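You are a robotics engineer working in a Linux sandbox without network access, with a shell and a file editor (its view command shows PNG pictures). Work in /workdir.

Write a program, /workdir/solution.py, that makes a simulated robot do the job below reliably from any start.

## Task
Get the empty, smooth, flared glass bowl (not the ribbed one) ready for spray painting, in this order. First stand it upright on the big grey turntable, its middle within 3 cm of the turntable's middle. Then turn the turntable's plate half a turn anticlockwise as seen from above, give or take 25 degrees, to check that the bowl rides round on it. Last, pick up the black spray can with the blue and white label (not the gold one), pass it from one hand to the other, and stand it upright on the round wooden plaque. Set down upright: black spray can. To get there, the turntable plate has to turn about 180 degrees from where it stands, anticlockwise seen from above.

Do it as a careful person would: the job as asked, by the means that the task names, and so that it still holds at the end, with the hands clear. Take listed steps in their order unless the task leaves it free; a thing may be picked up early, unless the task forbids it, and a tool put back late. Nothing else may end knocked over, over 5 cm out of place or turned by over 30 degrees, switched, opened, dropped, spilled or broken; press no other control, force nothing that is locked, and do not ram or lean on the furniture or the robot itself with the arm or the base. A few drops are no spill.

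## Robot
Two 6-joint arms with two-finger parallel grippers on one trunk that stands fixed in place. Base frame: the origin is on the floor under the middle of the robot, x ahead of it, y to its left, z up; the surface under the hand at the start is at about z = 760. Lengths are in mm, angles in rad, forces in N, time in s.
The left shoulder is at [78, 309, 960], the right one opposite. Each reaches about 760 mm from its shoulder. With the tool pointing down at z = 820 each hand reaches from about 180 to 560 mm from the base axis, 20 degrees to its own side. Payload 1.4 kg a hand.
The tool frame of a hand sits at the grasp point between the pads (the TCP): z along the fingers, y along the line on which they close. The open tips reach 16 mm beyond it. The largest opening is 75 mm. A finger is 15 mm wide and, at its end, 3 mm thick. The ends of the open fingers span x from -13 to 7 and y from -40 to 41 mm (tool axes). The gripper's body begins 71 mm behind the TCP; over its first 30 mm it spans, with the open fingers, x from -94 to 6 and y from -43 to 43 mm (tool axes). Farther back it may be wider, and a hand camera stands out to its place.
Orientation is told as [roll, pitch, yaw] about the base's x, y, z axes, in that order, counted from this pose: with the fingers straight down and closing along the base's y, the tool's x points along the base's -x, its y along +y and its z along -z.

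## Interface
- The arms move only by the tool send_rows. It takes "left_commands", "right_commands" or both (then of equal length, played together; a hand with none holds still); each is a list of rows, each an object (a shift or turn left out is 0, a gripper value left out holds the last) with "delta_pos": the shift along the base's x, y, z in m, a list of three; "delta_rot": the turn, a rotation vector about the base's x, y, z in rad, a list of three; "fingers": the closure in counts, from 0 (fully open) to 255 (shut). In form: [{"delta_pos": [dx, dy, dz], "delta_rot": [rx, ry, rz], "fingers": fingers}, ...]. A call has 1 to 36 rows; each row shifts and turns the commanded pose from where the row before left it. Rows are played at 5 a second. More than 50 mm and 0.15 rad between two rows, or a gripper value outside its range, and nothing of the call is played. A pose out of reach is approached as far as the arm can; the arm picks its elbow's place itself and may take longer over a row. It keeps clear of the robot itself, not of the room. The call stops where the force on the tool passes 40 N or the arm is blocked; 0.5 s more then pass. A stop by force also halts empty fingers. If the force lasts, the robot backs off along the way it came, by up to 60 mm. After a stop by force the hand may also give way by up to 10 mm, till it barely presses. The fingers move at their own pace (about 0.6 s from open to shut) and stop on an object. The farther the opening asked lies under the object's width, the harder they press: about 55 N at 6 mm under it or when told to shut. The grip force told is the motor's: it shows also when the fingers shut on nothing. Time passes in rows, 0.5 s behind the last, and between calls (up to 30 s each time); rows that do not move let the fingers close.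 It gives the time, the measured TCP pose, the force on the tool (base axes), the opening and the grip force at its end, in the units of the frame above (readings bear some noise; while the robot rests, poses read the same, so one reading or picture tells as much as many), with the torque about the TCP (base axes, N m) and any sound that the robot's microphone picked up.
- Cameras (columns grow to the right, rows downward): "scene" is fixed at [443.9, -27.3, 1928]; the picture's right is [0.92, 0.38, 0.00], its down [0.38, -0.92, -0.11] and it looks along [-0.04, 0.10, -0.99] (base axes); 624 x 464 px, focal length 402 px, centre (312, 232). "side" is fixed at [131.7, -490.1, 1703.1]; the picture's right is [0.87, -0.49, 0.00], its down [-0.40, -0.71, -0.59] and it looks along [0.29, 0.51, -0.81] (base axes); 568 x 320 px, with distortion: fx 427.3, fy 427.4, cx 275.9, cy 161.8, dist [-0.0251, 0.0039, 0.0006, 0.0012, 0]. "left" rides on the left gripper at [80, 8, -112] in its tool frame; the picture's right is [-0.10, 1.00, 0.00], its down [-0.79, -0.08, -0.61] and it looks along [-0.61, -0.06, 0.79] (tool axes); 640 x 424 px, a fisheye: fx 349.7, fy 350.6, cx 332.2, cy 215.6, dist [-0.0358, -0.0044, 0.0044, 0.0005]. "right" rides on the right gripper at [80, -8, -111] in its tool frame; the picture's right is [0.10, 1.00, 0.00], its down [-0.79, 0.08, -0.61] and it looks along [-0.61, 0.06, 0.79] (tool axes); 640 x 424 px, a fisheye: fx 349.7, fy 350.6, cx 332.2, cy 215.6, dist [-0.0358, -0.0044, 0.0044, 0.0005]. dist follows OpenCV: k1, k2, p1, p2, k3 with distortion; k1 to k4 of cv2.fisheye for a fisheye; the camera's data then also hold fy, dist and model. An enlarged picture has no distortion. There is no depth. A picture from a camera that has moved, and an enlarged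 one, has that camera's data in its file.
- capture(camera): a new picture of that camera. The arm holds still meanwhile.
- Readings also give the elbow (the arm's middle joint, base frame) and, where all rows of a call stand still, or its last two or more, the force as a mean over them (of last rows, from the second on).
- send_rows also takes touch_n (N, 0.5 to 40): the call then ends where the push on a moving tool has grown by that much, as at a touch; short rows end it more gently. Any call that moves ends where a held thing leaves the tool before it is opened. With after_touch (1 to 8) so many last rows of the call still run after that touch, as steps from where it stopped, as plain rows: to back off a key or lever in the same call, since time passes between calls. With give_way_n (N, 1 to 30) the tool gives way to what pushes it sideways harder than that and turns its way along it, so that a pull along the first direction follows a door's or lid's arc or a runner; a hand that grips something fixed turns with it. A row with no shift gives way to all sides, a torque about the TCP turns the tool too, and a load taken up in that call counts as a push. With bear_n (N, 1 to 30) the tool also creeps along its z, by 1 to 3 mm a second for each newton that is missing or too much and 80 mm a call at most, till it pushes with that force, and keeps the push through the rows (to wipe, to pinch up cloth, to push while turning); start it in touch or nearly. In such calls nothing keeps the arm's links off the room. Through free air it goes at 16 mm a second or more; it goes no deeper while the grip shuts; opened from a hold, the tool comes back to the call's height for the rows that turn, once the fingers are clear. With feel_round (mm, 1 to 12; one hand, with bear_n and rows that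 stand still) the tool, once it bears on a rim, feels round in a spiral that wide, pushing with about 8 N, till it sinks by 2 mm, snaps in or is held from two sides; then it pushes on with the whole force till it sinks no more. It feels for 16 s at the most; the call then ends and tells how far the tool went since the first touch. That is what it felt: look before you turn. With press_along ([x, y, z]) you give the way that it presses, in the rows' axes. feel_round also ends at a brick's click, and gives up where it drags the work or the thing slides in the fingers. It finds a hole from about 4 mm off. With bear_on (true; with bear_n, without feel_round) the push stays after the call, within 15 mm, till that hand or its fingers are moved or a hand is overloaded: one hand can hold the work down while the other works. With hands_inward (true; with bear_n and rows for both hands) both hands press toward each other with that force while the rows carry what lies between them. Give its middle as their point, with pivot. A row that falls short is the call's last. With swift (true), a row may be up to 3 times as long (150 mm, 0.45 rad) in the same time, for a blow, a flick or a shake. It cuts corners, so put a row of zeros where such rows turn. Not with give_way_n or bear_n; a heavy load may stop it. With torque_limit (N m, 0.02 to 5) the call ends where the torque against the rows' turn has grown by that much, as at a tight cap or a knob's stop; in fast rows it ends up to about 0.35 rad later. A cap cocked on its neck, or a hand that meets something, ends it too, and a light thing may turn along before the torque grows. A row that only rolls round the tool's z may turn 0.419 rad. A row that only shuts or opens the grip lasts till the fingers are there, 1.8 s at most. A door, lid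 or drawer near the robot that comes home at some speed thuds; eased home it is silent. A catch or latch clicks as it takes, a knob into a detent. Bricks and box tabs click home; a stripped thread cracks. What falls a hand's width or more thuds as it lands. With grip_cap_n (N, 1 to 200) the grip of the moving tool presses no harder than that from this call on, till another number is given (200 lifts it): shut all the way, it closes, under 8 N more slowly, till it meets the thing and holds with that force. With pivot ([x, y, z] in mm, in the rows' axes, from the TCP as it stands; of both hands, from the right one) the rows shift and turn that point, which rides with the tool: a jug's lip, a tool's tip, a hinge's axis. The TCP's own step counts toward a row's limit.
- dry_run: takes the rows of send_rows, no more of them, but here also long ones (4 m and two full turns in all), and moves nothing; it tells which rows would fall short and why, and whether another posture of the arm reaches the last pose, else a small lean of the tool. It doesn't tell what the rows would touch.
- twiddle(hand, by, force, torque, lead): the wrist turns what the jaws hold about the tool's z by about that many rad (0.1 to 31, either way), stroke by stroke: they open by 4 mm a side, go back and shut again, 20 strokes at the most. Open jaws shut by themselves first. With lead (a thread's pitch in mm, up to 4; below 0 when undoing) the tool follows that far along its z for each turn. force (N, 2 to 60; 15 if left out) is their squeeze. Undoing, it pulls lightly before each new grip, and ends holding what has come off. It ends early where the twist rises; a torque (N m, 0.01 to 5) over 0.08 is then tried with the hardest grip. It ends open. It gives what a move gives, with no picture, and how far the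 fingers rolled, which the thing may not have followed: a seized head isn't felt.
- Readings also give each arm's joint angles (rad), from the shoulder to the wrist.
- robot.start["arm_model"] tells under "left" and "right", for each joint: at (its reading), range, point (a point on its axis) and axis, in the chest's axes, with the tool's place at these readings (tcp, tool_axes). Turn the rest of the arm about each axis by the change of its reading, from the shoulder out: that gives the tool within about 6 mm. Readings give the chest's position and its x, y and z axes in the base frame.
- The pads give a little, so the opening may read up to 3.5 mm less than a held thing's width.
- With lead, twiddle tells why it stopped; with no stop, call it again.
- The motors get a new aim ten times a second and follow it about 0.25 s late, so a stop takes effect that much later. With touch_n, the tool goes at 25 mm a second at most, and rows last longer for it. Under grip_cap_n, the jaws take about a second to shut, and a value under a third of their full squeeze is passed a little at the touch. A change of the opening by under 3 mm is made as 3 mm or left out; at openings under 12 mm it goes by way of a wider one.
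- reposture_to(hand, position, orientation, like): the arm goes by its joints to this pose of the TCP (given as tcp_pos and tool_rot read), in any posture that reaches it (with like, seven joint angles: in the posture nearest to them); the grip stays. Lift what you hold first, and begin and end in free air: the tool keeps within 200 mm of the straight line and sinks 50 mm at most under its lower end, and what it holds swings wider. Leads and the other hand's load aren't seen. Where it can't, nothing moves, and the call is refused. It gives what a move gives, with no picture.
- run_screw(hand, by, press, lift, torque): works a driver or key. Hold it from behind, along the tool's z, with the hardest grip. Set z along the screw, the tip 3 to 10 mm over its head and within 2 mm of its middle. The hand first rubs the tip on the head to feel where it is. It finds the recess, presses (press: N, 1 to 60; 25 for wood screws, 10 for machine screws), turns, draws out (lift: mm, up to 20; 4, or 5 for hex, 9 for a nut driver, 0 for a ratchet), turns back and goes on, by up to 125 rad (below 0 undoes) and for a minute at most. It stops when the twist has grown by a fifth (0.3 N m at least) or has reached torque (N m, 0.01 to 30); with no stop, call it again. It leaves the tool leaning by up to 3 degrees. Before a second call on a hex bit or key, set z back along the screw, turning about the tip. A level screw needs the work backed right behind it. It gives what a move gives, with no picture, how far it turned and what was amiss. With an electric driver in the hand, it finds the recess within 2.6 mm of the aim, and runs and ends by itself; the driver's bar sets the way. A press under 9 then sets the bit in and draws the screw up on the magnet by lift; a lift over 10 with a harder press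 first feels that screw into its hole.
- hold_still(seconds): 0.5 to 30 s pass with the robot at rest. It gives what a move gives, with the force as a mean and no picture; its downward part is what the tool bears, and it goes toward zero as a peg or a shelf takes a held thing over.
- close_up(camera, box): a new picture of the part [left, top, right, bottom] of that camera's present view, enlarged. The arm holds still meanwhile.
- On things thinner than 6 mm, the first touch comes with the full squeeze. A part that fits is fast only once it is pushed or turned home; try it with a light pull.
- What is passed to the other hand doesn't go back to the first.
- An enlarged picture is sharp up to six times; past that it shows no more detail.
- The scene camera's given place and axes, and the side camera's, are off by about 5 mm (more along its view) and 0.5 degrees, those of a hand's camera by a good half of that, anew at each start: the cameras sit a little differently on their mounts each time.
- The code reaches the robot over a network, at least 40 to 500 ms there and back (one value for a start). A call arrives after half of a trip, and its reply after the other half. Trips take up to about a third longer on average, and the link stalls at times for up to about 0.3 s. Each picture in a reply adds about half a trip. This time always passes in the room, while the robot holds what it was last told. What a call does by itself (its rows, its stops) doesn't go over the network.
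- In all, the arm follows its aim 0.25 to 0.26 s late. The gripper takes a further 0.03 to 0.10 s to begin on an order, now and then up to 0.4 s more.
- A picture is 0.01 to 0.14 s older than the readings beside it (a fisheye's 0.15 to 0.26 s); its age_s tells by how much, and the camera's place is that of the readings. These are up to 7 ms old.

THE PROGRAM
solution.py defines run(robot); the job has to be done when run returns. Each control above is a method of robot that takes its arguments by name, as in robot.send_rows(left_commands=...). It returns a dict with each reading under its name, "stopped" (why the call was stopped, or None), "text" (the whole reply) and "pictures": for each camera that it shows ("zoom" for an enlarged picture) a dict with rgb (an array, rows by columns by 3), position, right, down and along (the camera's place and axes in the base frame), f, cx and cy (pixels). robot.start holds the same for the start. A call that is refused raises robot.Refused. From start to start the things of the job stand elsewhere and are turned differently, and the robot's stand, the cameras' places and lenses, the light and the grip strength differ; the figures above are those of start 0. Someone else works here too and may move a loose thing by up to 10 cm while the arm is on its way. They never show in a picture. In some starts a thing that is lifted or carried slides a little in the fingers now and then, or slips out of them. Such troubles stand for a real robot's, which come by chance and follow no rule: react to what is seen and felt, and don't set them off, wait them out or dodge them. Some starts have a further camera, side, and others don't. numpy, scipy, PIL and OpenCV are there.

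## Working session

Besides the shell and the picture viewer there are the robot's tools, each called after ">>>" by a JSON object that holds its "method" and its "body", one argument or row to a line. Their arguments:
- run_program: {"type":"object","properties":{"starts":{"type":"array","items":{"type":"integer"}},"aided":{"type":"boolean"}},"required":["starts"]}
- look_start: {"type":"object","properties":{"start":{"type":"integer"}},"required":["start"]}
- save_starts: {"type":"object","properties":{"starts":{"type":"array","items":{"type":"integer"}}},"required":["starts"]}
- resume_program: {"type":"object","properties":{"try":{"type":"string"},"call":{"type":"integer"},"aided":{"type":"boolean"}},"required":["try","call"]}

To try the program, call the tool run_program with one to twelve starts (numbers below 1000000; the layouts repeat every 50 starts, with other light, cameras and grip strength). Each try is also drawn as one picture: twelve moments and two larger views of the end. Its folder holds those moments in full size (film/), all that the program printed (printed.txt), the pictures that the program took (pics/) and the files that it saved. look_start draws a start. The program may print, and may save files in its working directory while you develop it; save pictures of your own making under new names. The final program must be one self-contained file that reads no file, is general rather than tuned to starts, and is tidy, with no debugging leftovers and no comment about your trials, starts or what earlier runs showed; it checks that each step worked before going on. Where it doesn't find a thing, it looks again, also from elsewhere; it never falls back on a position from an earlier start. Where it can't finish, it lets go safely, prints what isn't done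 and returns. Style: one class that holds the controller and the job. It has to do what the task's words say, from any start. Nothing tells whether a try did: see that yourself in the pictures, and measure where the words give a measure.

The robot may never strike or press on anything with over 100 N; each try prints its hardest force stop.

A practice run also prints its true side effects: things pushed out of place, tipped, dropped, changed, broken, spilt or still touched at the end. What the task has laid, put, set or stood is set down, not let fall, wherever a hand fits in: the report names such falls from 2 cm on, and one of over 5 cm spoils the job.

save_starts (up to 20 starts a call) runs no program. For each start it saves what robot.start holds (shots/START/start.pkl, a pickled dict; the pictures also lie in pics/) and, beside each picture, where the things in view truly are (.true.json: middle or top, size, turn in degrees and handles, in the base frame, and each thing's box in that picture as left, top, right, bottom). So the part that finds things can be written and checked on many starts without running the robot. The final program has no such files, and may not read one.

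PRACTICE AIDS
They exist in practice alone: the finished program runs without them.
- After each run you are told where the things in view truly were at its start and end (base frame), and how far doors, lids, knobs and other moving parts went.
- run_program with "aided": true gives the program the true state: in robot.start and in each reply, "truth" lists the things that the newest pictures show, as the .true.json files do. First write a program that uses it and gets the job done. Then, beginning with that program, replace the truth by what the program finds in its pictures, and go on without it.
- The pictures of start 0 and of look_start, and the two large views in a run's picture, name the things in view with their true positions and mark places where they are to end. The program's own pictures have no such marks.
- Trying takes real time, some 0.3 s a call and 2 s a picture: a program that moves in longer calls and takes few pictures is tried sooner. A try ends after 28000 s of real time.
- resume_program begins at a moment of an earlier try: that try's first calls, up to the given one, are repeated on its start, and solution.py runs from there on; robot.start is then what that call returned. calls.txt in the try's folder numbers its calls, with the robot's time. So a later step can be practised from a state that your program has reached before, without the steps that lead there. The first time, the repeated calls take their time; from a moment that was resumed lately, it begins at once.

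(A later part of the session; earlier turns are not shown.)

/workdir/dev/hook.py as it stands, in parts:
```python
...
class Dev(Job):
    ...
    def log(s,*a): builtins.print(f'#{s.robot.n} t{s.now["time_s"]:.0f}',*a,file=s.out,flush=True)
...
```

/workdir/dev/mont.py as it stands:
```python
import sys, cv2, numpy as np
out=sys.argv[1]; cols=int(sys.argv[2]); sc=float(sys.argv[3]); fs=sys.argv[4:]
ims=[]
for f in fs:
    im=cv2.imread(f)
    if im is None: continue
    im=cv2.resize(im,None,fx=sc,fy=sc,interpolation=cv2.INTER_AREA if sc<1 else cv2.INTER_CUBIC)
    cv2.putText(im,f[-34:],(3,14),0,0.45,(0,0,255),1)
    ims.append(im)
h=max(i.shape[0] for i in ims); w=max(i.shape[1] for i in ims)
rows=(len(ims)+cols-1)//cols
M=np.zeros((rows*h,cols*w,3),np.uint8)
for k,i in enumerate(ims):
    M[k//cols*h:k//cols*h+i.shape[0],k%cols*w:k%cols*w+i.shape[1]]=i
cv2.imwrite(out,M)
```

>>> {"method": "run_program", "body": {
  "starts": [5,21,29,35,38,39,25,30],
  "aided": true
}}

```text
start 5: the program ran to its end; ended at 339 s after 169 calls; force stops 0; side effects: none; picture: runs/016_start5/film.png
truly, at the start (base frame, mm): flared bowl middle [726.0, -56.0, 807.0], turned 149.0 degrees; turntable top [556.0, -191.0, 786.0], turned -135.0 degrees; turntable plate middle [556.0, -191.0, 782.0], turned to 0.0 degrees (shut 0.0, open 360.0); black spray paint can middle [551.0, 271.0, 873.0], turned 36.0 degrees; round wooden plaque middle [343.0, -47.0, 766.0], turned 117.0 degrees; black can trigger middle [526.0, 253.0, 960.0], turned to -0.0 degrees (shut 0.0, open 17.0); sanding block middle [255.0, -375.0, 775.0], turned -60.0 degrees; outlet switch middle [397.0, -412.0, 798.0], turned to 14.0 degrees (shut -14.0, open 14.0); art brush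 middle [233.0, -445.0, 764.0], turned -47.0 degrees; glue gun plug middle [453.0, -467.0, 801.0], turned -135.0 degrees; art brush middle [209.0, -470.0, 764.0], turned -43.0 degrees
truly, at the end (base frame, mm): flared bowl middle [559.0, -191.0, 833.0], turned -39.0 degrees; turntable top [556.0, -191.0, 786.0], turned 38.0 degrees; turntable plate middle [556.0, -191.0, 782.0], turned to 173.1 degrees (shut 0.0, open 360.0); black spray paint can middle [343.0, -44.0, 885.0], turned -59.0 degrees; round wooden plaque middle [343.0, -47.0, 766.0], turned 117.0 degrees; brush pot middle [226.0, -594.0, 809.0], turned -135.0 degrees; art brush middle [209.0, -470.0, 764.0], turned -43.0 degrees; art brush middle [233.0, -445.0, 764.0], turned -47.0 degrees; desk fan vanes middle [466.0, -685.0, 1025.0], turned to 0.0 degrees (shut 0.0, open 180.0); sanding block middle [255.0, -375.0, 775.0], turned -60.0 degrees; lid middle [149.0, -926.0, 979.0], turned -125.0 degrees; outlet switch middle [397.0, -412.0, 798.0], turned to 14.0 degrees (shut -14.0, open 14.0); glue gun plug middle [453.0, -467.0, 801.0], turned -135.0 degrees; wood stain tin middle [149.0, -926.0, 918.0], turned -125.0 degrees; desk fan middle [459.0, -726.0, 959.0], turned 170.0 degrees
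truly, parts that move: turntable plate turns from 0 (shut) to 360 (open) degrees: 0 at the start, -1.9 to 173.1 on the way, 173.1 at the end; black can trigger turns from 0 (shut) to 17 (open) degrees: -0 at the start, -0 to -0 on the way, -0 at the end; outlet switch turns from -14 (shut) to 14 (open) degrees: 14 at the start, 14 to 14 on the way, 14 at the end; desk fan vanes turns from 0 (shut) to 180 (open) degrees: 0 at the start, 0 to 0 on the way, 0 at the end; loaded glue stick slides from 0 (shut) to 100 (open) mm: 30 at the start, 30 to 30 on the way, 30 at the end; glue gun trigger turns from 0 (shut) to 18 (open) degrees: -0 at the start, -0 to -0 on the way, -0 at the end; wire stand turns from 0 (shut) to 60 (open) degrees: -0 at the start, -0 to -0 on the way, -0 at the end; desk fan speed dial turns from 0 (shut) to 120 (open) degrees: 0 at the start, 0 to 0 on the way, 0 at the end
Done.

start 21: the program ran to its end; ended at 315 s after 172 calls; force stops 0; side effects: none; picture: runs/016_start21/film.png
truly, at the start (base frame, mm): flared bowl middle [568.0, 187.0, 807.0], turned -87.0 degrees; turntable top [578.0, -142.0, 786.0], turned -90.0 degrees; turntable plate middle [578.0, -142.0, 782.0], turned to 0.0 degrees (shut 0.0, open 360.0); black spray paint can middle [392.0, 199.0, 873.0], turned 159.0 degrees; round wooden plaque middle [324.0, 53.0, 766.0], turned 152.0 degrees; black can trigger middle [421.0, 188.0, 960.0], turned to -0.0 degrees (shut 0.0, open 17.0); ribbed bowl middle [588.0, 402.0, 804.0], turned -90.0 degrees; bag of wooden balls middle [596.0, 423.0, 776.0], its own corners [[530.0, 380.0, 774.0], [593.0, 345.0, 770.0], [657.0, 453.0, 802.0], [593.0, 489.0, 805.0]], 86% lying open
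truly, at the end (base frame, mm): flared bowl middle [577.0, -138.0, 833.0], turned 55.0 degrees; turntable top [578.0, -142.0, 786.0], turned 85.0 degrees; turntable plate middle [578.0, -142.0, 782.0], turned to 174.6 degrees (shut 0.0, open 360.0); black spray paint can middle [328.0, 57.0, 885.0], turned 166.0 degrees; round wooden plaque middle [324.0, 53.0, 766.0], turned 152.0 degrees
truly, parts that move: turntable plate turns from 0 (shut) to 360 (open) degrees: 0 at the start, 0 to 174.7 on the way, 174.6 at the end; black can trigger turns from 0 (shut) to 17 (open) degrees: -0 at the start, -0 to -0 on the way, -0 at the end; loaded glue stick slides from 0 (shut) to 100 (open) mm: 30 at the start, 30 to 30 on the way, 30 at the end; outlet switch turns from -14 (shut) to 14 (open) degrees: 14 at the start, 14 to 14 on the way, 14 at the end; glue gun trigger turns from 0 (shut) to 18 (open) degrees: -0 at the start, -0 to -0 on the way, -0 at the end; wire stand turns from 0 (shut) to 60 (open) degrees: -0 at the start, -0 to -0 on the way, -0 at the end; desk fan vanes turns from 0 (shut) to 180 (open) degrees: 0 at the start, 0 to 0 on the way, 0 at the end
Done.

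start 29: the program ran to its end; ended at 351 s after 193 calls; force stops 0; side effects: none; picture: runs/016_start29/film.png
truly, at the start (base frame, mm): flared bowl middle [522.0, 124.0, 807.0], turned -91.0 degrees; turntable top [578.0, -192.0, 786.0], turned -90.0 degrees; turntable plate middle [578.0, -192.0, 782.0], turned to 0.0 degrees (shut 0.0, open 360.0); black spray paint can middle [327.0, 182.0, 873.0], turned 101.0 degrees; round wooden plaque middle [333.0, -11.0, 766.0], turned 45.0 degrees; black can trigger middle [333.0, 152.0, 960.0], turned to -0.0 degrees (shut 0.0, open 17.0); ribbed bowl middle [588.0, 352.0, 804.0], turned -90.0 degrees; bag of wooden balls middle [596.0, 373.0, 776.0], its own corners [[530.0, 330.0, 774.0], [593.0, 295.0, 770.0], [657.0, 403.0, 802.0], [593.0, 439.0, 805.0]], 86% lying open
truly, at the end (base frame, mm): flared bowl middle [581.0, -186.0, 833.0], turned 92.0 degrees; turntable top [579.0, -192.0, 786.0], turned 93.0 degrees; turntable plate middle [579.0, -192.0, 782.0], turned to 182.7 degrees (shut 0.0, open 360.0); black spray paint can middle [325.0, -16.0, 885.0], turned 74.0 degrees; round wooden plaque middle [333.0, -11.0, 766.0], turned 45.0 degrees
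truly, parts that move: turntable plate turns from 0 (shut) to 360 (open) degrees: 0 at the start, -0.1 to 183 on the way, 182.7 at the end; black can trigger turns from 0 (shut) to 17 (open) degrees: -0 at the start, -0 to -0 on the way, -0 at the end; wire stand turns from 0 (shut) to 60 (open) degrees: -0 at the start, -0 to -0 on the way, -0 at the end; glue gun trigger turns from 0 (shut) to 18 (open) degrees: -0 at the start, -0 to -0 on the way, -0 at the end; loaded glue stick slides from 0 (shut) to 100 (open) mm: 30 at the start, 30 to 30 on the way, 30 at the end; outlet switch turns from -14 (shut) to 14 (open) degrees: 14 at the start, 14 to 14 on the way, 14 at the end
Done.

start 35: the program ran to its end; ended at 590 s after 337 calls; force stops 0; side effects: none; picture: runs/016_start35/film.png
truly, at the start (base frame, mm): flared bowl middle [686.0, 146.0, 807.0], turned 5.0 degrees; turntable top [728.0, -142.0, 786.0], turned -90.0 degrees; turntable plate middle [728.0, -142.0, 782.0], turned to 0.0 degrees (shut 0.0, open 360.0); black spray paint can middle [427.0, 236.0, 873.0], turned 135.0 degrees; round wooden plaque middle [518.0, -174.0, 766.0], turned -90.0 degrees; black can trigger middle [449.0, 214.0, 960.0], turned to -0.0 degrees (shut 0.0, open 17.0)
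truly, at the end (base frame, mm): flared bowl middle [728.0, -141.0, 833.0], turned -172.0 degrees; turntable top [728.0, -142.0, 786.0], turned 92.0 degrees; turntable plate middle [728.0, -142.0, 782.0], turned to 182.3 degrees (shut 0.0, open 360.0); black spray paint can middle [508.0, -174.0, 885.0], turned -165.0 degrees; round wooden plaque middle [518.0, -174.0, 766.0], turned -90.0 degrees
truly, parts that move: turntable plate turns from 0 (shut) to 360 (open) degrees: 0 at the start, -1.2 to 182.3 on the way, 182.3 at the end; black can trigger turns from 0 (shut) to 17 (open) degrees: -0 at the start, -0 to -0 on the way, -0 at the end; outlet switch turns from -14 (shut) to 14 (open) degrees: 14 at the start, 14 to 14 on the way, 14 at the end; wire stand turns from 0 (shut) to 60 (open) degrees: -0 at the start, -0 to -0 on the way, -0 at the end; glue gun trigger turns from 0 (shut) to 18 (open) degrees: -0 at the start, -0 to -0 on the way, -0 at the end; loaded glue stick slides from 0 (shut) to 100 (open) mm: 30 at the start, 30 to 30 on the way, 30 at the end; desk fan vanes turns from 0 (shut) to 180 (open) degrees: 0 at the start, 0 to 0 on the way, 0 at the end
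Setback: the right arm did not get there: right hand out of reach, approached as far as the arm can.
Setback: the right hand cannot bring the can to the plaque.
Done.

start 38: the program ran to its end; ended at 359 s after 189 calls; force stops 0; side effects: none; picture: runs/016_start38/film.png
truly, at the start (base frame, mm): flared bowl middle [688.0, 1.0, 807.0], turned 127.0 degrees; turntable top [556.0, -191.0, 786.0], turned -135.0 degrees; turntable plate middle [556.0, -191.0, 782.0], turned to 0.0 degrees (shut 0.0, open 360.0); black spray paint can middle [759.0, 299.0, 873.0], turned -23.0 degrees; round wooden plaque middle [376.0, -13.0, 766.0], turned -44.0 degrees; sanding block middle [255.0, -375.0, 775.0], turned -60.0 degrees; outlet switch middle [397.0, -412.0, 798.0], turned to 14.0 degrees (shut -14.0, open 14.0); art brush middle [233.0, -445.0, 764.0], turned -47.0 degrees
truly, at the end (base frame, mm): flared bowl middle [556.0, -191.0, 833.0], turned -75.0 degrees; turntable top [556.0, -191.0, 786.0], turned 38.0 degrees; turntable plate middle [556.0, -191.0, 782.0], turned to 172.5 degrees (shut 0.0, open 360.0); black spray paint can middle [378.0, -8.0, 885.0], turned -89.0 degrees; round wooden plaque middle [376.0, -13.0, 766.0], turned -44.0 degrees; brush pot middle [226.0, -594.0, 809.0], turned -135.0 degrees; art brush middle [209.0, -470.0, 764.0], turned -43.0 degrees; art brush middle [233.0, -445.0, 764.0], turned -47.0 degrees; desk fan vanes middle [466.0, -685.0, 1025.0], turned to 0.0 degrees (shut 0.0, open 180.0); sanding block middle [255.0, -375.0, 775.0], turned -60.0 degrees; lid middle [148.0, -926.0, 979.0], turned -125.0 degrees; outlet switch middle [397.0, -412.0, 798.0], turned to 14.0 degrees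 (shut -14.0, open 14.0); wood stain tin middle [148.0, -926.0, 918.0], turned -125.0 degrees; desk fan middle [459.0, -726.0, 959.0], turned 170.0 degrees; glue gun plug middle [453.0, -467.0, 801.0], turned -135.0 degrees
truly, parts that move: turntable plate turns from 0 (shut) to 360 (open) degrees: 0 at the start, -2.9 to 172.8 on the way, 172.5 at the end; outlet switch turns from -14 (shut) to 14 (open) degrees: 14 at the start, 14 to 14 on the way, 14 at the end; desk fan vanes turns from 0 (shut) to 180 (open) degrees: 0 at the start, 0 to 0 on the way, 0 at the end; black can trigger turns from 0 (shut) to 17 (open) degrees: -0 at the start, -0 to -0 on the way, -0 at the end; loaded glue stick slides from 0 (shut) to 100 (open) mm: 30 at the start, 30 to 30 on the way, 30 at the end; glue gun trigger turns from 0 (shut) to 18 (open) degrees: -0 at the start, -0 to -0 on the way, -0 at the end; wire stand turns from 0 (shut) to 60 (open) degrees: -0 at the start, -0 to -0 on the way, -0 at the end
Setback: the bowl is not where it was seen.
Done.

start 39: the program ran to its end; ended at 443 s after 234 calls; force stops 0; side effects: none; picture: runs/016_start39/film.png
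truly, at the start (base frame, mm): flared bowl middle [744.0, -58.0, 807.0], turned -156.0 degrees; turntable top [556.0, -262.0, 786.0], turned -135.0 degrees; turntable plate middle [556.0, -262.0, 782.0], turned to 0.0 degrees (shut 0.0, open 360.0); black spray paint can middle [565.0, 241.0, 873.0], turned 113.0 degrees; round wooden plaque middle [386.0, -21.0, 766.0], turned 171.0 degrees; black can trigger middle [577.0, 213.0, 960.0], turned to -0.0 degrees (shut 0.0, open 17.0); sanding block middle [255.0, -445.0, 775.0], turned -60.0 degrees; outlet switch middle [397.0, -482.0, 798.0], turned to 14.0 degrees (shut -14.0, open 14.0); art brush middle [233.0, -516.0, 764.0], turned -47.0 degrees
truly, at the end (base frame, mm): flared bowl middle [560.0, -262.0, 833.0], turned 10.0 degrees; turntable top [555.0, -262.0, 786.0], turned 44.0 degrees; turntable plate middle [555.0, -262.0, 782.0], turned to 179.1 degrees (shut 0.0, open 360.0); black spray paint can middle [383.0, -24.0, 885.0], turned 89.0 degrees; round wooden plaque middle [386.0, -21.0, 766.0], turned 171.0 degrees; brush pot middle [226.0, -665.0, 809.0], turned -135.0 degrees; art brush middle [209.0, -541.0, 764.0], turned -43.0 degrees; art brush middle [233.0, -516.0, 764.0], turned -47.0 degrees; sanding block middle [255.0, -445.0, 775.0], turned -60.0 degrees; outlet switch middle [397.0, -482.0, 798.0], turned to 14.0 degrees (shut -14.0, open 14.0); desk fan vanes middle [466.0, -756.0, 1025.0], turned to 0.0 degrees (shut 0.0, open 180.0); glue gun plug middle [453.0, -537.0, 801.0], turned -135.0 degrees
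truly, parts that move: turntable plate turns from 0 (shut) to 360 (open) degrees: 0 at the start, -3.9 to 179.4 on the way, 179.1 at the end; black can trigger turns from 0 (shut) to 17 (open) degrees: -0 at the start, -0 to -0 on the way, -0 at the end; outlet switch turns from -14 (shut) to 14 (open) degrees: 14 at the start, 14 to 14 on the way, 14 at the end; desk fan vanes turns from 0 (shut) to 180 (open) degrees: 0 at the start, 0 to 0 on the way, 0 at the end; desk fan speed dial turns from 0 (shut) to 120 (open) degrees: 0 at the start, 0 to 0 on the way, 0 at the end; wire stand turns from 0 (shut) to 60 (open) degrees: -0 at the start, -0 to -0 on the way, -0 at the end; glue gun trigger turns from 0 (shut) to 18 (open) degrees: -0 at the start, -0 to -0 on the way, -0 at the end; loaded glue stick slides from 0 (shut) to 100 (open) mm: 30 at the start, 30 to 30 on the way, 30 at the end
Done.

start 25: the program ran to its end; ended at 450 s after 233 calls; force stops 0; side effects: none; picture: runs/016_start25/film.png
truly, at the start (base frame, mm): flared bowl middle [658.0, 83.0, 807.0], turned 174.0 degrees; turntable top [628.0, -242.0, 786.0], turned -90.0 degrees; turntable plate middle [628.0, -242.0, 782.0], turned to 0.0 degrees (shut 0.0, open 360.0); black spray paint can middle [467.0, -15.0, 873.0], turned 16.0 degrees; round wooden plaque middle [375.0, -220.0, 766.0], turned 78.0 degrees; black can trigger middle [437.0, -24.0, 960.0], turned to -0.0 degrees (shut 0.0, open 17.0); ribbed bowl middle [638.0, 302.0, 804.0], turned -90.0 degrees; bag of wooden balls middle [646.0, 322.0, 776.0], its own corners [[580.0, 280.0, 774.0], [643.0, 245.0, 770.0], [707.0, 353.0, 802.0], [643.0, 389.0, 805.0]], 86% lying open
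truly, at the end (base frame, mm): flared bowl middle [630.0, -240.0, 833.0], turned -49.0 degrees; turntable top [628.0, -242.0, 786.0], turned 91.0 degrees; turntable plate middle [628.0, -242.0, 782.0], turned to 180.5 degrees (shut 0.0, open 360.0); black spray paint can middle [380.0, -205.0, 885.0], turned -63.0 degrees; round wooden plaque middle [375.0, -220.0, 766.0], turned 78.0 degrees; black can trigger middle [366.0, -177.0, 972.0], turned to -0.0 degrees (shut 0.0, open 17.0)
truly, parts that move: turntable plate turns from 0 (shut) to 360 (open) degrees: 0 at the start, -0.9 to 180.5 on the way, 180.5 at the end; black can trigger turns from 0 (shut) to 17 (open) degrees: -0 at the start, -0 to -0 on the way, -0 at the end; wire stand turns from 0 (shut) to 60 (open) degrees: -0 at the start, -0 to -0 on the way, -0 at the end; glue gun trigger turns from 0 (shut) to 18 (open) degrees: -0 at the start, -0 to -0 on the way, -0 at the end; loaded glue stick slides from 0 (shut) to 100 (open) mm: 30 at the start, 30 to 30 on the way, 30 at the end; outlet switch turns from -14 (shut) to 14 (open) degrees: 14 at the start, 14 to 14 on the way, 14 at the end
Done.

start 30: the program ran to its end; ended at 381 s after 193 calls; force stops 0; side effects: none; picture: runs/016_start30/film.png
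truly, at the start (base frame, mm): flared bowl middle [586.0, 167.0, 807.0], turned 109.0 degrees; turntable top [628.0, -142.0, 786.0], turned -90.0 degrees; turntable plate middle [628.0, -142.0, 782.0], turned to 0.0 degrees (shut 0.0, open 360.0); black spray paint can middle [403.0, 289.0, 873.0], turned -11.0 degrees; round wooden plaque middle [421.0, -46.0, 766.0], turned 87.0 degrees; black can trigger middle [373.0, 295.0, 960.0], turned to -0.0 degrees (shut 0.0, open 17.0)
truly, at the end (base frame, mm): flared bowl middle [625.0, -140.0, 833.0], turned -74.0 degrees; turntable top [628.0, -142.0, 786.0], turned 89.0 degrees; turntable plate middle [628.0, -142.0, 782.0], turned to 179.1 degrees (shut 0.0, open 360.0); black spray paint can middle [424.0, -57.0, 885.0], turned -63.0 degrees; round wooden plaque middle [421.0, -46.0, 766.0], turned 87.0 degrees
truly, parts that move: turntable plate turns from 0 (shut) to 360 (open) degrees: 0 at the start, 0 to 179.3 on the way, 179.1 at the end; black can trigger turns from 0 (shut) to 17 (open) degrees: -0 at the start, -0 to -0 on the way, -0 at the end; outlet switch turns from -14 (shut) to 14 (open) degrees: 14 at the start, 14 to 14 on the way, 14 at the end; loaded glue stick slides from 0 (shut) to 100 (open) mm: 30 at the start, 30 to 30 on the way, 30 at the end; wire stand turns from 0 (shut) to 60 (open) degrees: -0 at the start, -0 to -0 on the way, -0 at the end; glue gun trigger turns from 0 (shut) to 18 (open) degrees: -0 at the start, -0 to -0 on the way, -0 at the end
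Done.
```

```bash
cd /workdir/runs; grep -B7 -A1 'SAY Setback' 016_start35/log.txt | cut -c1-230; echo; grep -B9 -A12 'SAY Setback' 016_start38/log.txt | cut -c1-230; echo; grep -v '   [lr] ' 016_start25/log.txt | tail -22 | cut -c1-200
```

```text
#192 t357   r 1r  at [398. 231. 930.] miss [1.  0.9 1.1] [-0.   0.2  0.2] B0.0/0.4 F [-0.  4.  1.] w 74.6  
#193 t359   r 10r  at [434. 238. 930.] miss [ 1.4 -0.9  0.3] [-0.2 -0.   0.1] B0.0/0.0 F [-4. -6.  2.] w 74.6  
#195 t360 SIGHT right can sup 0.64 change [-13.4  -0.7   9.7] [ 0.3 -0.5  0. ] err [-21.1  -2.4  -4.8] [-4.5 -0.3  1.6] | vs true [-12.    1.4   1.4] tilt 0.1/2 z787.0 dyaw -1
#196 t362   r 8r  at [449. 240. 919.] miss [0.8 0.5 0.9] [-0.  -0.3 -0.1] B0.0/-0.7 F [-2. -6.  2.] w 74.6  
#197 t364   r 5r f255 at [449. 242. 919.] moved [-0.1  1.6  0. ] [-0.1  0.   0.3] B0.0/-0.4 F [-2. -2.  2.] w 62.4  
#198 t366   l 5r  at [ 428.  231. 1010.] miss [-0.4 -0.2 -0.7] [ 0.1  0.1 -0. ] B2.8/2.5 F [ 2. -0. -4.] w 37.8  
#199 t367   r 7r  at [449. 242. 921.] miss [ 0.8 -0.1  1.8] [ 0.3 -0.1 -0.1] B0.0/5.0 F [-1. -1. -2.] w 62.4 the right arm did not get there: right hand out of reach, approached as far as the arm can {'right hand out of reach, app
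#199 t367 SAY Setback: the right arm did not get there: right hand out of reach, approached as far as the arm can.
#200 t369   l 5r  at [ 428.  231. 1011.] miss [0.2 0.1 0.6] [-0.1 -0.   0.1] B5.5/5.1 F [ 0. -0. -5.] w 37.8  
--
#264 t477   l 5r  at [ 452.  216. 1015.] miss [0. 0. 0.] [0. 0. 0.] B0.0/-0.9 F [ 1. -0.  2.] w 74.6  
#265 t480   l 12r  at [ 432.  209. 1069.] miss [ 1.2 -0.6 -2.7] [0.1 0.3 0.2] B0.0/-0.2 F [ 1.  0. -2.] w 74.6  
#266 t484   l 21r  at [ 145.  540. 1118.] miss [ 0.5 -1.2  2.4] [ 0.1 -0.1 -0. ] B0.0/0.9 F [2. 1. 1.] w 74.6  
#268 t485 LOAD right can sup 0.98 change [-15.3   2.7   0.9] [ 0.2  1.7 -0.2] | vs true [-26.6   3.4   4.5] tilt 2.1/1 z789.0 dyaw -1
#269 t487   r 2r  at [475. 218. 920.] miss [-0.6 -0.5  3. ] [ 0.  -0.  -0.3] B5.5/4.6 F [ -7. -14.  -1.] w 63.0  
#269 t487 DELIVER right plaque
#271 t487 INSPECT plaque sup 0.71 at [ 500.6 -171.1  760. ] | vs true [-17.4   2.9   0. ] tilt 0.0/0 z760.0
#271 t487 SAY Setback: the right hand cannot bring the can to the plaque.
#272 t488   r 5r  at [475. 218. 921.] miss [0.  0.  0.5] [0. 0. 0.] B5.5/4.7 F [-4. -8. -2.] w 63.0  

#21 t47 SIGHT right None sup 0.72 change [ 6.  17.6  2.7] [ 0.3 -2.8 -1.9] err [ 6.  17.6  2.8] [ 0.3 -2.8 -1.9] 
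#22 t51   r 13r  at [ 413. -189.  900.] miss [-0.2 -0.6 -1.3] [-0.4  0.2 -0.3] B0.0/1.3 F [ 4.  1. -0.] w 74.9  
#24 t52 SIGHT right None sup 0.69 change [-2.6  2.5  1.9] [-0.3 -0.1 -0.4] err [ 4.3 14.7  5.7] [-0.6 -1.7 -2.2] 
#25 t58   r 25r  at [ 140. -538. 1100.] miss [-0.5  1.4 -1.2] [ 0.2  0.1 -0.1] B0.0/0.0 F [ 2.  0. -2.] w 74.9  
#25 t58 PLACE_BOWL
#25 t58 TAKE right bowl [-78.4 -12.7  81. ]z[ 5.9  1.6 -7.9]
#26 t60   r 5r f65 at [ 140. -538. 1100.] moved [0.1 0.1 0.3] [-0.1  0.  -0.1] B0.0/-0.1 F [ 0. -1. -2.] w 55.9  
#27 t68   r 32r  at [567. -30. 895.] miss [ 1.9 -0.1  3.4] [-0.  -0.2 -0. ] B0.0/0.8 F [-4. -2.  0.] w 55.9  
#29 t68 SIGHT right bowl sup 0.38 change [-19.7 -16.   -6. ] [ 0.2 -0.8  0. ] err [-13.8  -0.6   2.9] [ 0.9 -3.  -2.1] | vs true [-19.5  -5.8   0. ] tilt 0.0/0 z760.0
#29 t68 SAY Setback: the bowl is not where it was seen.
#30 t70   r 5r  at [567. -30. 895.] miss [0.  0.1 0. ] [0. 0. 0.] B0.0/0.7 F [-3.  0.  1.] w 55.9  
#31 t74   r 14r  at [518. -45. 949.] miss [ 1.6  1.9 -2. ] [ 0.3 -0.1  0.3] B0.0/-0.7 F [ 4.  2. -0.] w 55.9  
#32 t80   r 29r  at [ 150. -526. 1102.] miss [-0.8 -0.2  0.2] [-0.1 -0.2 -0.2] B0.0/-0.8 F [ 2. -0.  2.] w 55.9  
#32 t80 SURVEY
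#34 t80 INSPECT plate sup 0.97 at [ 562.4 -179.6  786. ] | vs true [ 6.4 11.4 -0. ] tilt 0.0/None z0
#35 t80 INSPECT plaque sup 0.67 at [382.2  -2.7 760. ] | vs true [ 6.2 10.3  0. ] tilt 0.0/0 z760.0
#36 t80 INSPECT bowl sup 0.62 at [720.1  25.8 760. ] | vs true [6.1 9.8 0. ] tilt 0.0/0 z760.0
#37 t80 INSPECT can sup 0.70 at [765.  308.8 760. ] | vs true [6.  9.8 0.5] tilt 0.0/0 z760.0 dyaw 1
#38 t80 TURN 0.0 true 0.0 left 3
#38 t80 PLACE_BOWL
#38 t80 TAKE left bowl [-78.4  12.7  81. ]z[ 5.9 -1.6 -7.9]
#39 t85   l 5r f65 at [ 135.  532. 1114.] moved [-0.4 -0.1  0.1] [ 0.1 -0.1 -0.1] B0.0/-0.3 F [1. 2. 2.] w 55.9  

#184 t371 LOAD left can sup 0.75 change [0.5 0.4 0. ] [ 0.1 -0.2 -0.1] | vs true [-10.1 -11.4   2.6] tilt 1.9/1 z785.0 dyaw -5
#185 t373 TAKE right can [ -6.1   3.5 125. ]z[-8.1  4.7 -3.4]
#189 t382 SIGHT right can sup 0.75 change [ 3.3 -8.5  3.5] [-1.9 -0.6  0.2] err [ -9.4 -15.6   5.7] [-1.   0.3 -0.6] | vs true [-10.  -11.4   2.5] tilt 0.2/3 z785.0 dyaw -4
#193 t387 SIGHT right can sup 0.62 change [-0.3  0.7 -1.8] [0.7 0.4 0.1] err [-10.5 -14.2   3.9] [-0.1  0.9 -0.4] | vs true [-11.  -11.4   2.5] tilt 0.2/3 z784.0 dyaw -4
#197 t392 SIGHT right can sup 0.59 change [-1.5  0.8  0.7] [-0.1  1.7  0.1] err [-12.9 -12.6   4. ] [ 0.1  2.8 -0.2] | vs true [-11.  -11.4   2.5] tilt 0.2/3 z784.0 dyaw -4
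#208 t416 LOAD right can sup 0.69 change [-2.9  4.   0.2] [0.9 0.8 3.4] | vs true [-11.7  -9.6   3.4] tilt 1.2/3 z783.0 dyaw -1
#210 t419 DELIVER right plaque
#212 t419 INSPECT plaque sup 0.82 at [ 364.9 -224.6  760. ] | vs true [-10.1  -4.6   0. ] tilt 0.0/0 z760.0
#212 t419 BRING right [ 364.8 -224.7  772. ]z[ 0.  0. 10.]
#215 t424 SIGHT right plaque sup 0.29 change [-0.   0.1  0.1] [ 0.  -0.  -0.1] err [ -9.8 -11.4   3.6] [-0.2  0.6 -0.9] | vs true [-10.2  -4.7  -0. ] tilt 0.0/0 z760.0
#217 t424 INSPECT plaque sup 0.81 at [ 364.8 -224.4  760. ] | vs true [-10.2  -4.4  -0. ] tilt 0.0/0 z760.0
#217 t424 SET_DOWN right 
#219 t426 LOAD right can sup 0.83 change [-5.6 -4.5 -0. ] [-1.4  1.9  3.9] | vs true [-12.1 -12.7   3.2] tilt 1.5/3 z798.0 dyaw 2
#222 t433 LET_GO right
#227 t447 SURVEY
#229 t447 INSPECT plate sup 0.71 at [ 615.6 -244.9  786. ] | vs true [-12.4  -2.9  -0. ] tilt 0.0/None z0
#230 t447 INSPECT plaque sup 0.87 at [ 364.8 -224.2  760. ] | vs true [-10.2  -4.2  -0. ] tilt 0.0/0 z760.0
#231 t447 INSPECT bowl sup 0.82 at [ 617.8 -244.3  786. ] | vs true [-12.2  -4.3  -0. ] tilt 0.0/0 z786.0
#232 t447 INSPECT can sup 0.70 at [ 371.1 -208.   772. ] | vs true [-8.9 -3.   0.5] tilt 0.0/0 z772.0 dyaw -1
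#233 t447 TURN 181.1 true 180.5 left 0
#233 t447 TURN 181.1 true 180.5 left 0
#233 t447 SAY Done.
```

View /workdir/runs/016_start35/film.png

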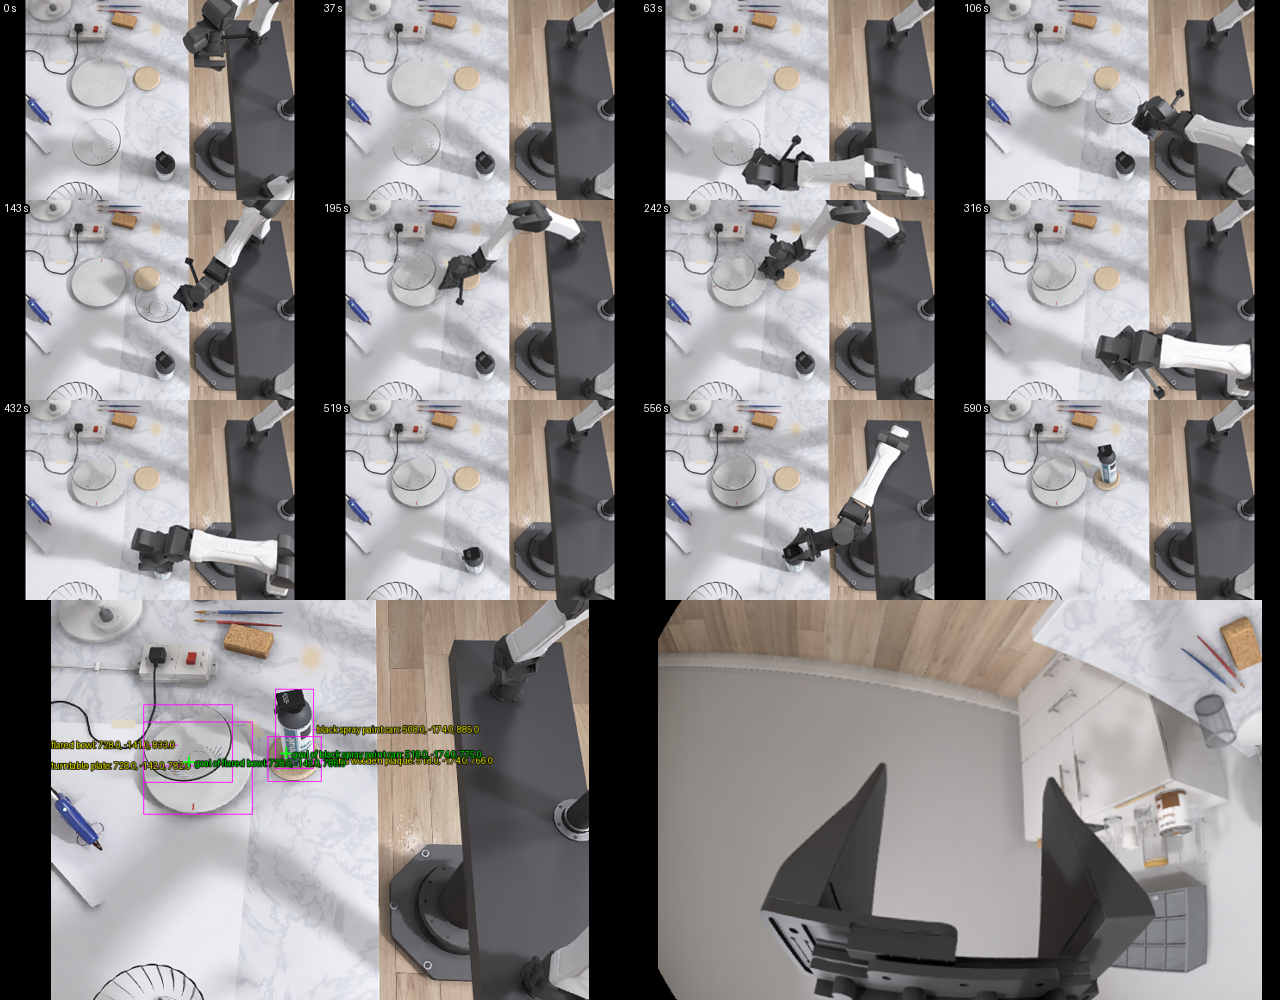

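```bash
cd /workdir/runs; grep -v '   [lr] ' 016_start35/log.txt | grep -A14 MOVE_CAN | grep -E 'SIGHT|LOAD|TAKE' | cut -c1-200; ls 016_start35/v1[89]*.jpg 016_start35/v2[5-7]*.jpg; python3 ../dev/mont.py ../tmp/m.png 3 0.9 $(ls 016_start35/v18[5-9].jpg 016_start35/v19*.jpg | tail -3) $(ls 016_start35/v25*.jpg 016_start35/v26*.jpg | tail -3)
```

```text
#161 t300 TAKE left can [  2.8   0.  218. ]z[-3.4  0.  -9.4]
#165 t312 SIGHT left can sup 0.77 change [-0.2  0.7  4.8] [-0.1 -0.4  0.2] err [-12.1   2.1  -1.9] [ 0.6  2.2 -4.6] | vs true [-11.8  -0.1   0.5] tilt 0.0/0 z760.0 dyaw 0
#169 t316 SIGHT left can sup 0.76 change [-0.4  0.3 -0.4] [-0.4 -0.5  0. ] err [-12.9   2.8  -2.5] [ 0.3  1.8 -4.5] | vs true [-11.8  -0.1   0.5] tilt 0.0/0 z760.0 dyaw 0
#172 t320 SIGHT left can sup 0.78 change [ 0.9  0.4 -0.7] [-0.6 -0.5  0. ] err [-12.6   3.6  -3.5] [-0.1  1.2 -4.5] | vs true [-11.8  -0.1   0.5] tilt 0.0/0 z760.0 dyaw 0
#177 t328 LOAD left can sup 0.76 change [-2.6  2.9 -0. ] [ 0.9  0.6 -1.1] | vs true [-12.9   2.1   1.7] tilt 1.0/0 z785.0 dyaw -1
#180 t333 LOAD left can sup 0.82 change [ 0.1 -0.2 -0.1] [-0.1  0.  -0.8] | vs true [-13.2   0.6   0.8] tilt 0.8/1 z790.0 dyaw -2
#181 t335 TAKE right can [ -6.8  -1.8 125. ]z[-9.7 -2.6 -0. ]
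#186 t350 SIGHT right can sup 0.76 change [ 7.3  2.  -7.5] [-1.4  0.2  0.4] err [ -7.6  -2.7 -14.4] [-4.7  0.2  1.5] | vs true [-12.    1.4   1.4] tilt 0.1/2 z787.0 dyaw -1
#191 t356 SIGHT right can sup 0.77 change [ 0.8  0.1 -0. ] [-0.1 -0.1  0.1] err [ -6.9  -2.2 -14.6] [-4.8  0.2  1.6] | vs true [-12.    1.4   1.4] tilt 0.1/2 z787.0 dyaw -1
#195 t360 SIGHT right can sup 0.64 change [-13.4  -0.7   9.7] [ 0.3 -0.5  0. ] err [-21.1  -2.4  -4.8] [-4.5 -0.3  1.6] | vs true [-12.    1.4   1.4] tilt 0.1/2 z787.0 dyaw -1
#208 t390 LOAD left can sup 0.82 change [-0.5 -0.2  0.1] [-0.1  0.1  0.1] | vs true [-12.3   2.3   1.3] tilt 0.6/2 z788.0 dyaw -1
#224 t410 TAKE left can [  2.8   0.  218. ]z[-3.4  0.  -9.4]
#227 t420 SIGHT left can sup 0.79 change [-0.3 -1.3  2.1] [ 0.3  0.5 -0.1] err [-15.4   2.8  -2.5] [ 1.3  3.5 -4.6] | vs true [-12.7   0.1   0.5] tilt 0.0/0 z760.0 dyaw -1
#230 t424 SIGHT left can sup 0.82 change [-1.1 -1.8 -0.7] [ 0.1 -0.5 -0.1] err [-16.8   1.2  -3.5] [ 1.3  2.9 -4.7] | vs true [-12.7   0.1   0.5] tilt 0.0/0 z760.0 dyaw -1
#234 t428 SIGHT left can sup 0.81 change [ 0.7 -0.1 -0.4] [ 0.1 -0.2 -0.1] err [-16.4   1.3  -4. ] [ 1.2  2.6 -4.8] | vs true [-12.7   0.1   0.5] tilt 0.0/0 z760.0 dyaw -1
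#239 t435 LOAD left can sup 0.82 change [-1.9 -0.  -0.1] [0.1 0.5 0.4] | vs true [-12.5  -1.2   1.5] tilt 0.3/0 z787.0 dyaw -0
#242 t439 LOAD left can sup 0.84 change [-1.5  0.   0.1] [ 0.   0.5 -0.6] | vs true [-13.4  -0.6   0.8] tilt 0.5/1 z790.0 dyaw -1
#242 t439 TAKE right can [ -6.8   1.8 125. ]z[-9.7  2.6 -0. ]
#247 t453 SIGHT right can sup 0.79 change [12.9 -1.5 -5.5] [-0.2  1.4  0. ] err [-8.5 -4.1 -8. ] [-4.6  1.6  1.7] | vs true [-14.4  -0.6   0.8] tilt 0.5/1 z791.0 dyaw -1
#251 t458 SIGHT right can sup 0.86 change [-0.2 -0.3 -4.1] [-0.1 -0.6  0. ] err [ -8.8  -4.2 -11.4] [-4.7  1.   1.7] | vs true [-14.4  -0.6   0.8] tilt 0.5/1 z791.0 dyaw -1
#257 t464 SIGHT right can sup 0.53 change [-10.4   3.6   8.2] [0.2 0.  0.2] err [-20.2  -0.1  -3.1] [-4.3  1.1  1.7] | vs true [-14.4  -0.6   0.8] tilt 0.5/1 z791.0 dyaw -1
#268 t485 LOAD right can sup 0.98 change [-15.3   2.7   0.9] [ 0.2  1.7 -0.2] | vs true [-26.6   3.4   4.5] tilt 2.1/1 z789.0 dyaw -1
#293 t519 TAKE right can [  0.5   0.  216. ]z[-9.8  0.  -1.7]
#298 t534 SIGHT right can sup 0.61 change [ 2.8 -2.3 -2.3] [ 0.1 -1.2  0. ] err [-10.1  -5.7 -13.7] [-4.1 -0.8  2. ] | vs true [-13.3  -0.9   0.5] tilt 0.0/0 z760.0 dyaw 0
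#302 t538 SIGHT right can sup 0.60 change [ 1.   0.7 -1.3] [ 0.1 -0.1 -0.1] err [-11.2  -4.3 -13.8] [-4.  -0.7  1.9] | vs true [-13.3  -0.9   0.5] tilt 0.0/0 z760.0 dyaw 0
#306 t543 SIGHT right can sup 0.60 change [ 3.1 -0.6 -1.6] [ 0.1 -0.4 -0.1] err [-11.3  -3.7 -13.2] [-3.8 -0.8  1.7] | vs true [-13.3  -0.9   0.5] tilt 0.0/0 z760.0 dyaw 0
#313 t554 LOAD right can sup 0.77 change [-4.1  1.3  0.8] [0.4 0.3 0.7] | vs true [-14.2   1.1   4. ] tilt 0.6/1 z784.0 dyaw -0
#319 t564 SIGHT right plaque sup 0.00 change [0. 0. 0.] [0. 0. 0.] err [-17.2   0.5 -12.5] [-2.7  1.   1.3] | vs true [-17.5   2.7   0. ] tilt 0.0/0 z760.0
#323 t566 LOAD right can sup 0.78 change [ 6.4  2.6 -2. ] [ 1.  -2.8  0.1] | vs true [-17.    0.7  -4. ] tilt 3.3/2 z808.0 dyaw -0
016_start35/v180.jpg
016_start35/v186.jpg
016_start35/v191.jpg
016_start35/v195.jpg
016_start35/v251.jpg
016_start35/v257.jpg
016_start35/v268.jpg
016_start35/v274.jpg
016_start35/v277.jpg
```

View /workdir/tmp/m.png

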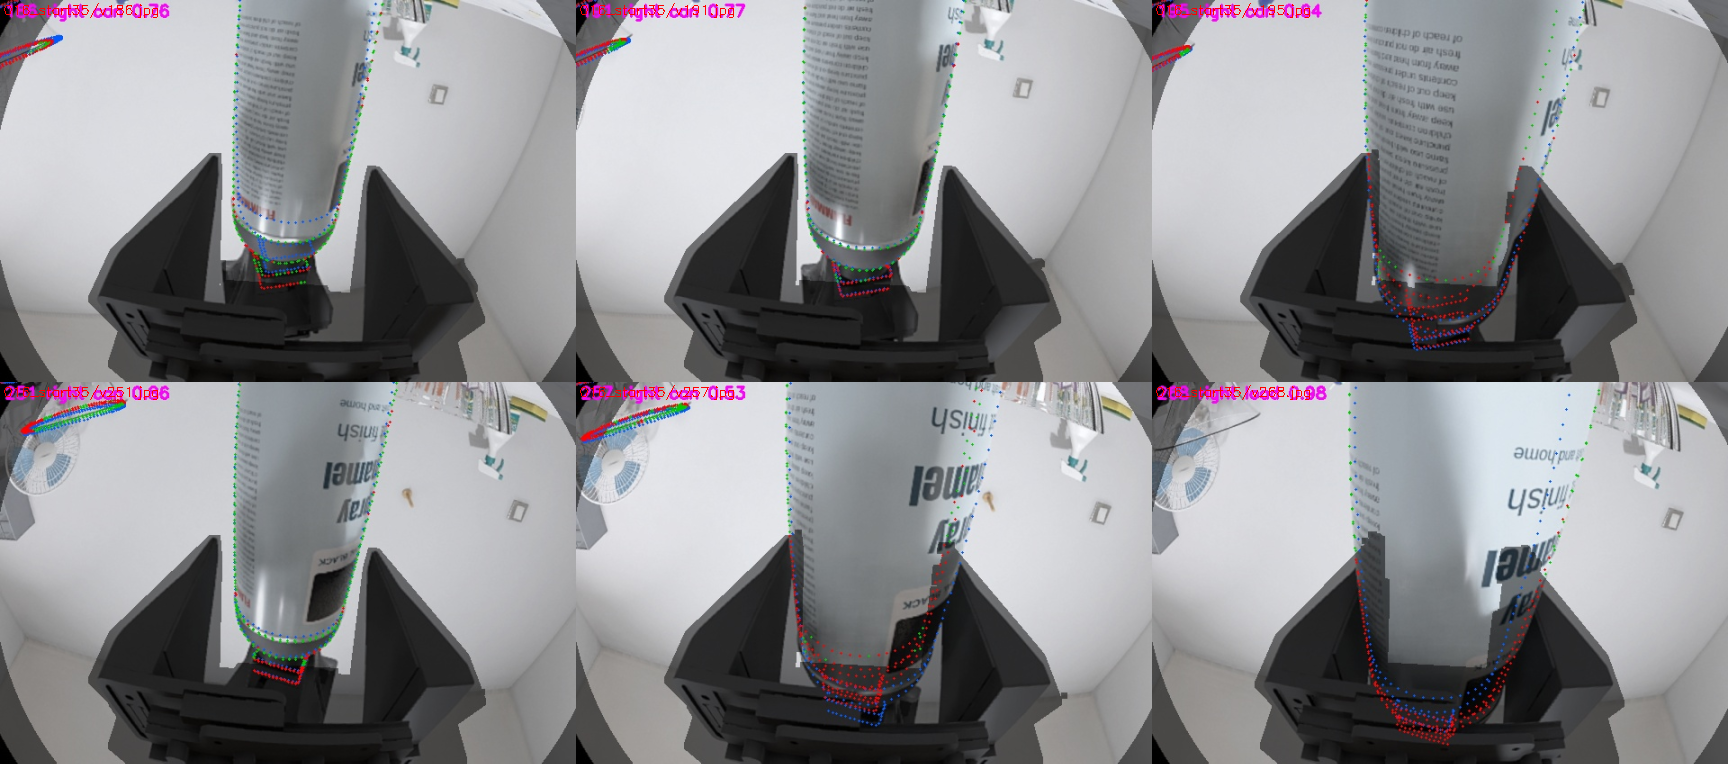

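```bash
cd /workdir/runs; cat > ../dev/st1.py <<'E'
import re,glob,sys,numpy as np
rows=[]
for f in sorted(sum([glob.glob(f'/workdir/runs/{p}*/log.txt') for p in sys.argv[1:]],[])):
    k=None
    for l in open(f):
        if ' TAKE ' in l: k=0; what=l.split()[4]; g=l.split(what)[1].strip()
        elif ' SIGHT ' in l and k is not None and k<3:
            sup=float(re.search(r'sup ([\d.]+)',l)[1]); m=re.search(r'change \[(.*?)\] \[(.*?)\]',l); d=np.array(m[1].split(),float); r=np.array(m[2].split(),float)
            rows.append((what,k,sup,np.linalg.norm(d),np.linalg.norm(r),f.split('/')[3],l.split()[0],g)); k+=1
        elif 'SAY' in l: k=None
for what in('bowl','can'):
    for k in range(3):
        R=[r for r in rows if r[0]==what and r[1]==k]; a=np.array([r[2:5] for r in R])
        print(what,k,len(R),'sup',np.percentile(a[:,0],[0,5,50]).round(2),'d',np.percentile(a[:,1],[50,90,97,100]).round(1),'rot',np.percentile(a[:,2],[50,90,100]).round(1))
for r in rows:
    if r[1]>0 and r[3]>5 or r[3]>20 or r[2]<0.5: print(r[0],r[1],r[2],round(r[3],1),round(r[4],1),*r[5:])
E
python3 ../dev/st1.py 011 015 016
```

```text
bowl 0 34 sup [0.38 0.61 0.69] d [ 5.2 11.2 12.3 26.1] rot [0.8 1.3 2.2]
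bowl 1 33 sup [0.62 0.64 0.73] d [1.  2.5 2.9 3. ] rot [0.2 0.4 0.5]
bowl 2 33 sup [0.58 0.64 0.73] d [0.9 1.6 2.  3.8] rot [0.3 0.6 1.9]
can 0 64 sup [0.5  0.54 0.75] d [ 4.8 10.6 14.2 16.1] rot [0.9 1.7 3.1]
can 1 64 sup [0.49 0.56 0.76] d [1.  2.2 3.1 7.7] rot [0.3 0.8 1.6]
can 2 64 sup [0.   0.5  0.69] d [ 1.2  3.6 13.8 16.6] rot [0.6 1.7 2.6]
can 2 0.49 5.5 0.5 011_start4 #148 [ -7.   0. 125.]z[-10.   0.  -0.]
can 2 0.0 0.1 0.0 011_start8 #149 [  7.   0. 125.]z[10.  0. -0.]
can 1 0.6 7.7 1.1 015_start10 #140 [  4.9   4.9 125. ]z[ 6.6  6.6 -3.4]
can 2 0.54 6.5 1.6 015_start10 #144 [  4.9   4.9 125. ]z[ 6.6  6.6 -3.4]
can 2 0.8 14.0 0.7 015_start13 #172 [ -7.   0. 125.]z[-10.   0.  -0.]
can 1 0.49 1.3 1.0 015_start9 #299 [ -1.    0.  216.2]z[ 9.4  0.  -3.4]
can 2 0.94 8.1 0.9 016_start21 #115 [ -6.1  -3.5 125. ]z[-8.7 -5.  -0. ]
can 2 0.64 16.6 0.6 016_start35 #195 [ -6.8  -1.8 125. ]z[-9.7 -2.6 -0. ]
can 2 0.53 13.7 0.3 016_start35 #257 [ -6.8   1.8 125. ]z[-9.7  2.6 -0. ]
bowl 0 0.38 26.1 0.8 016_start38 #29 [-78.4 -12.7  81. ]z[ 5.9  1.6 -7.9]
```

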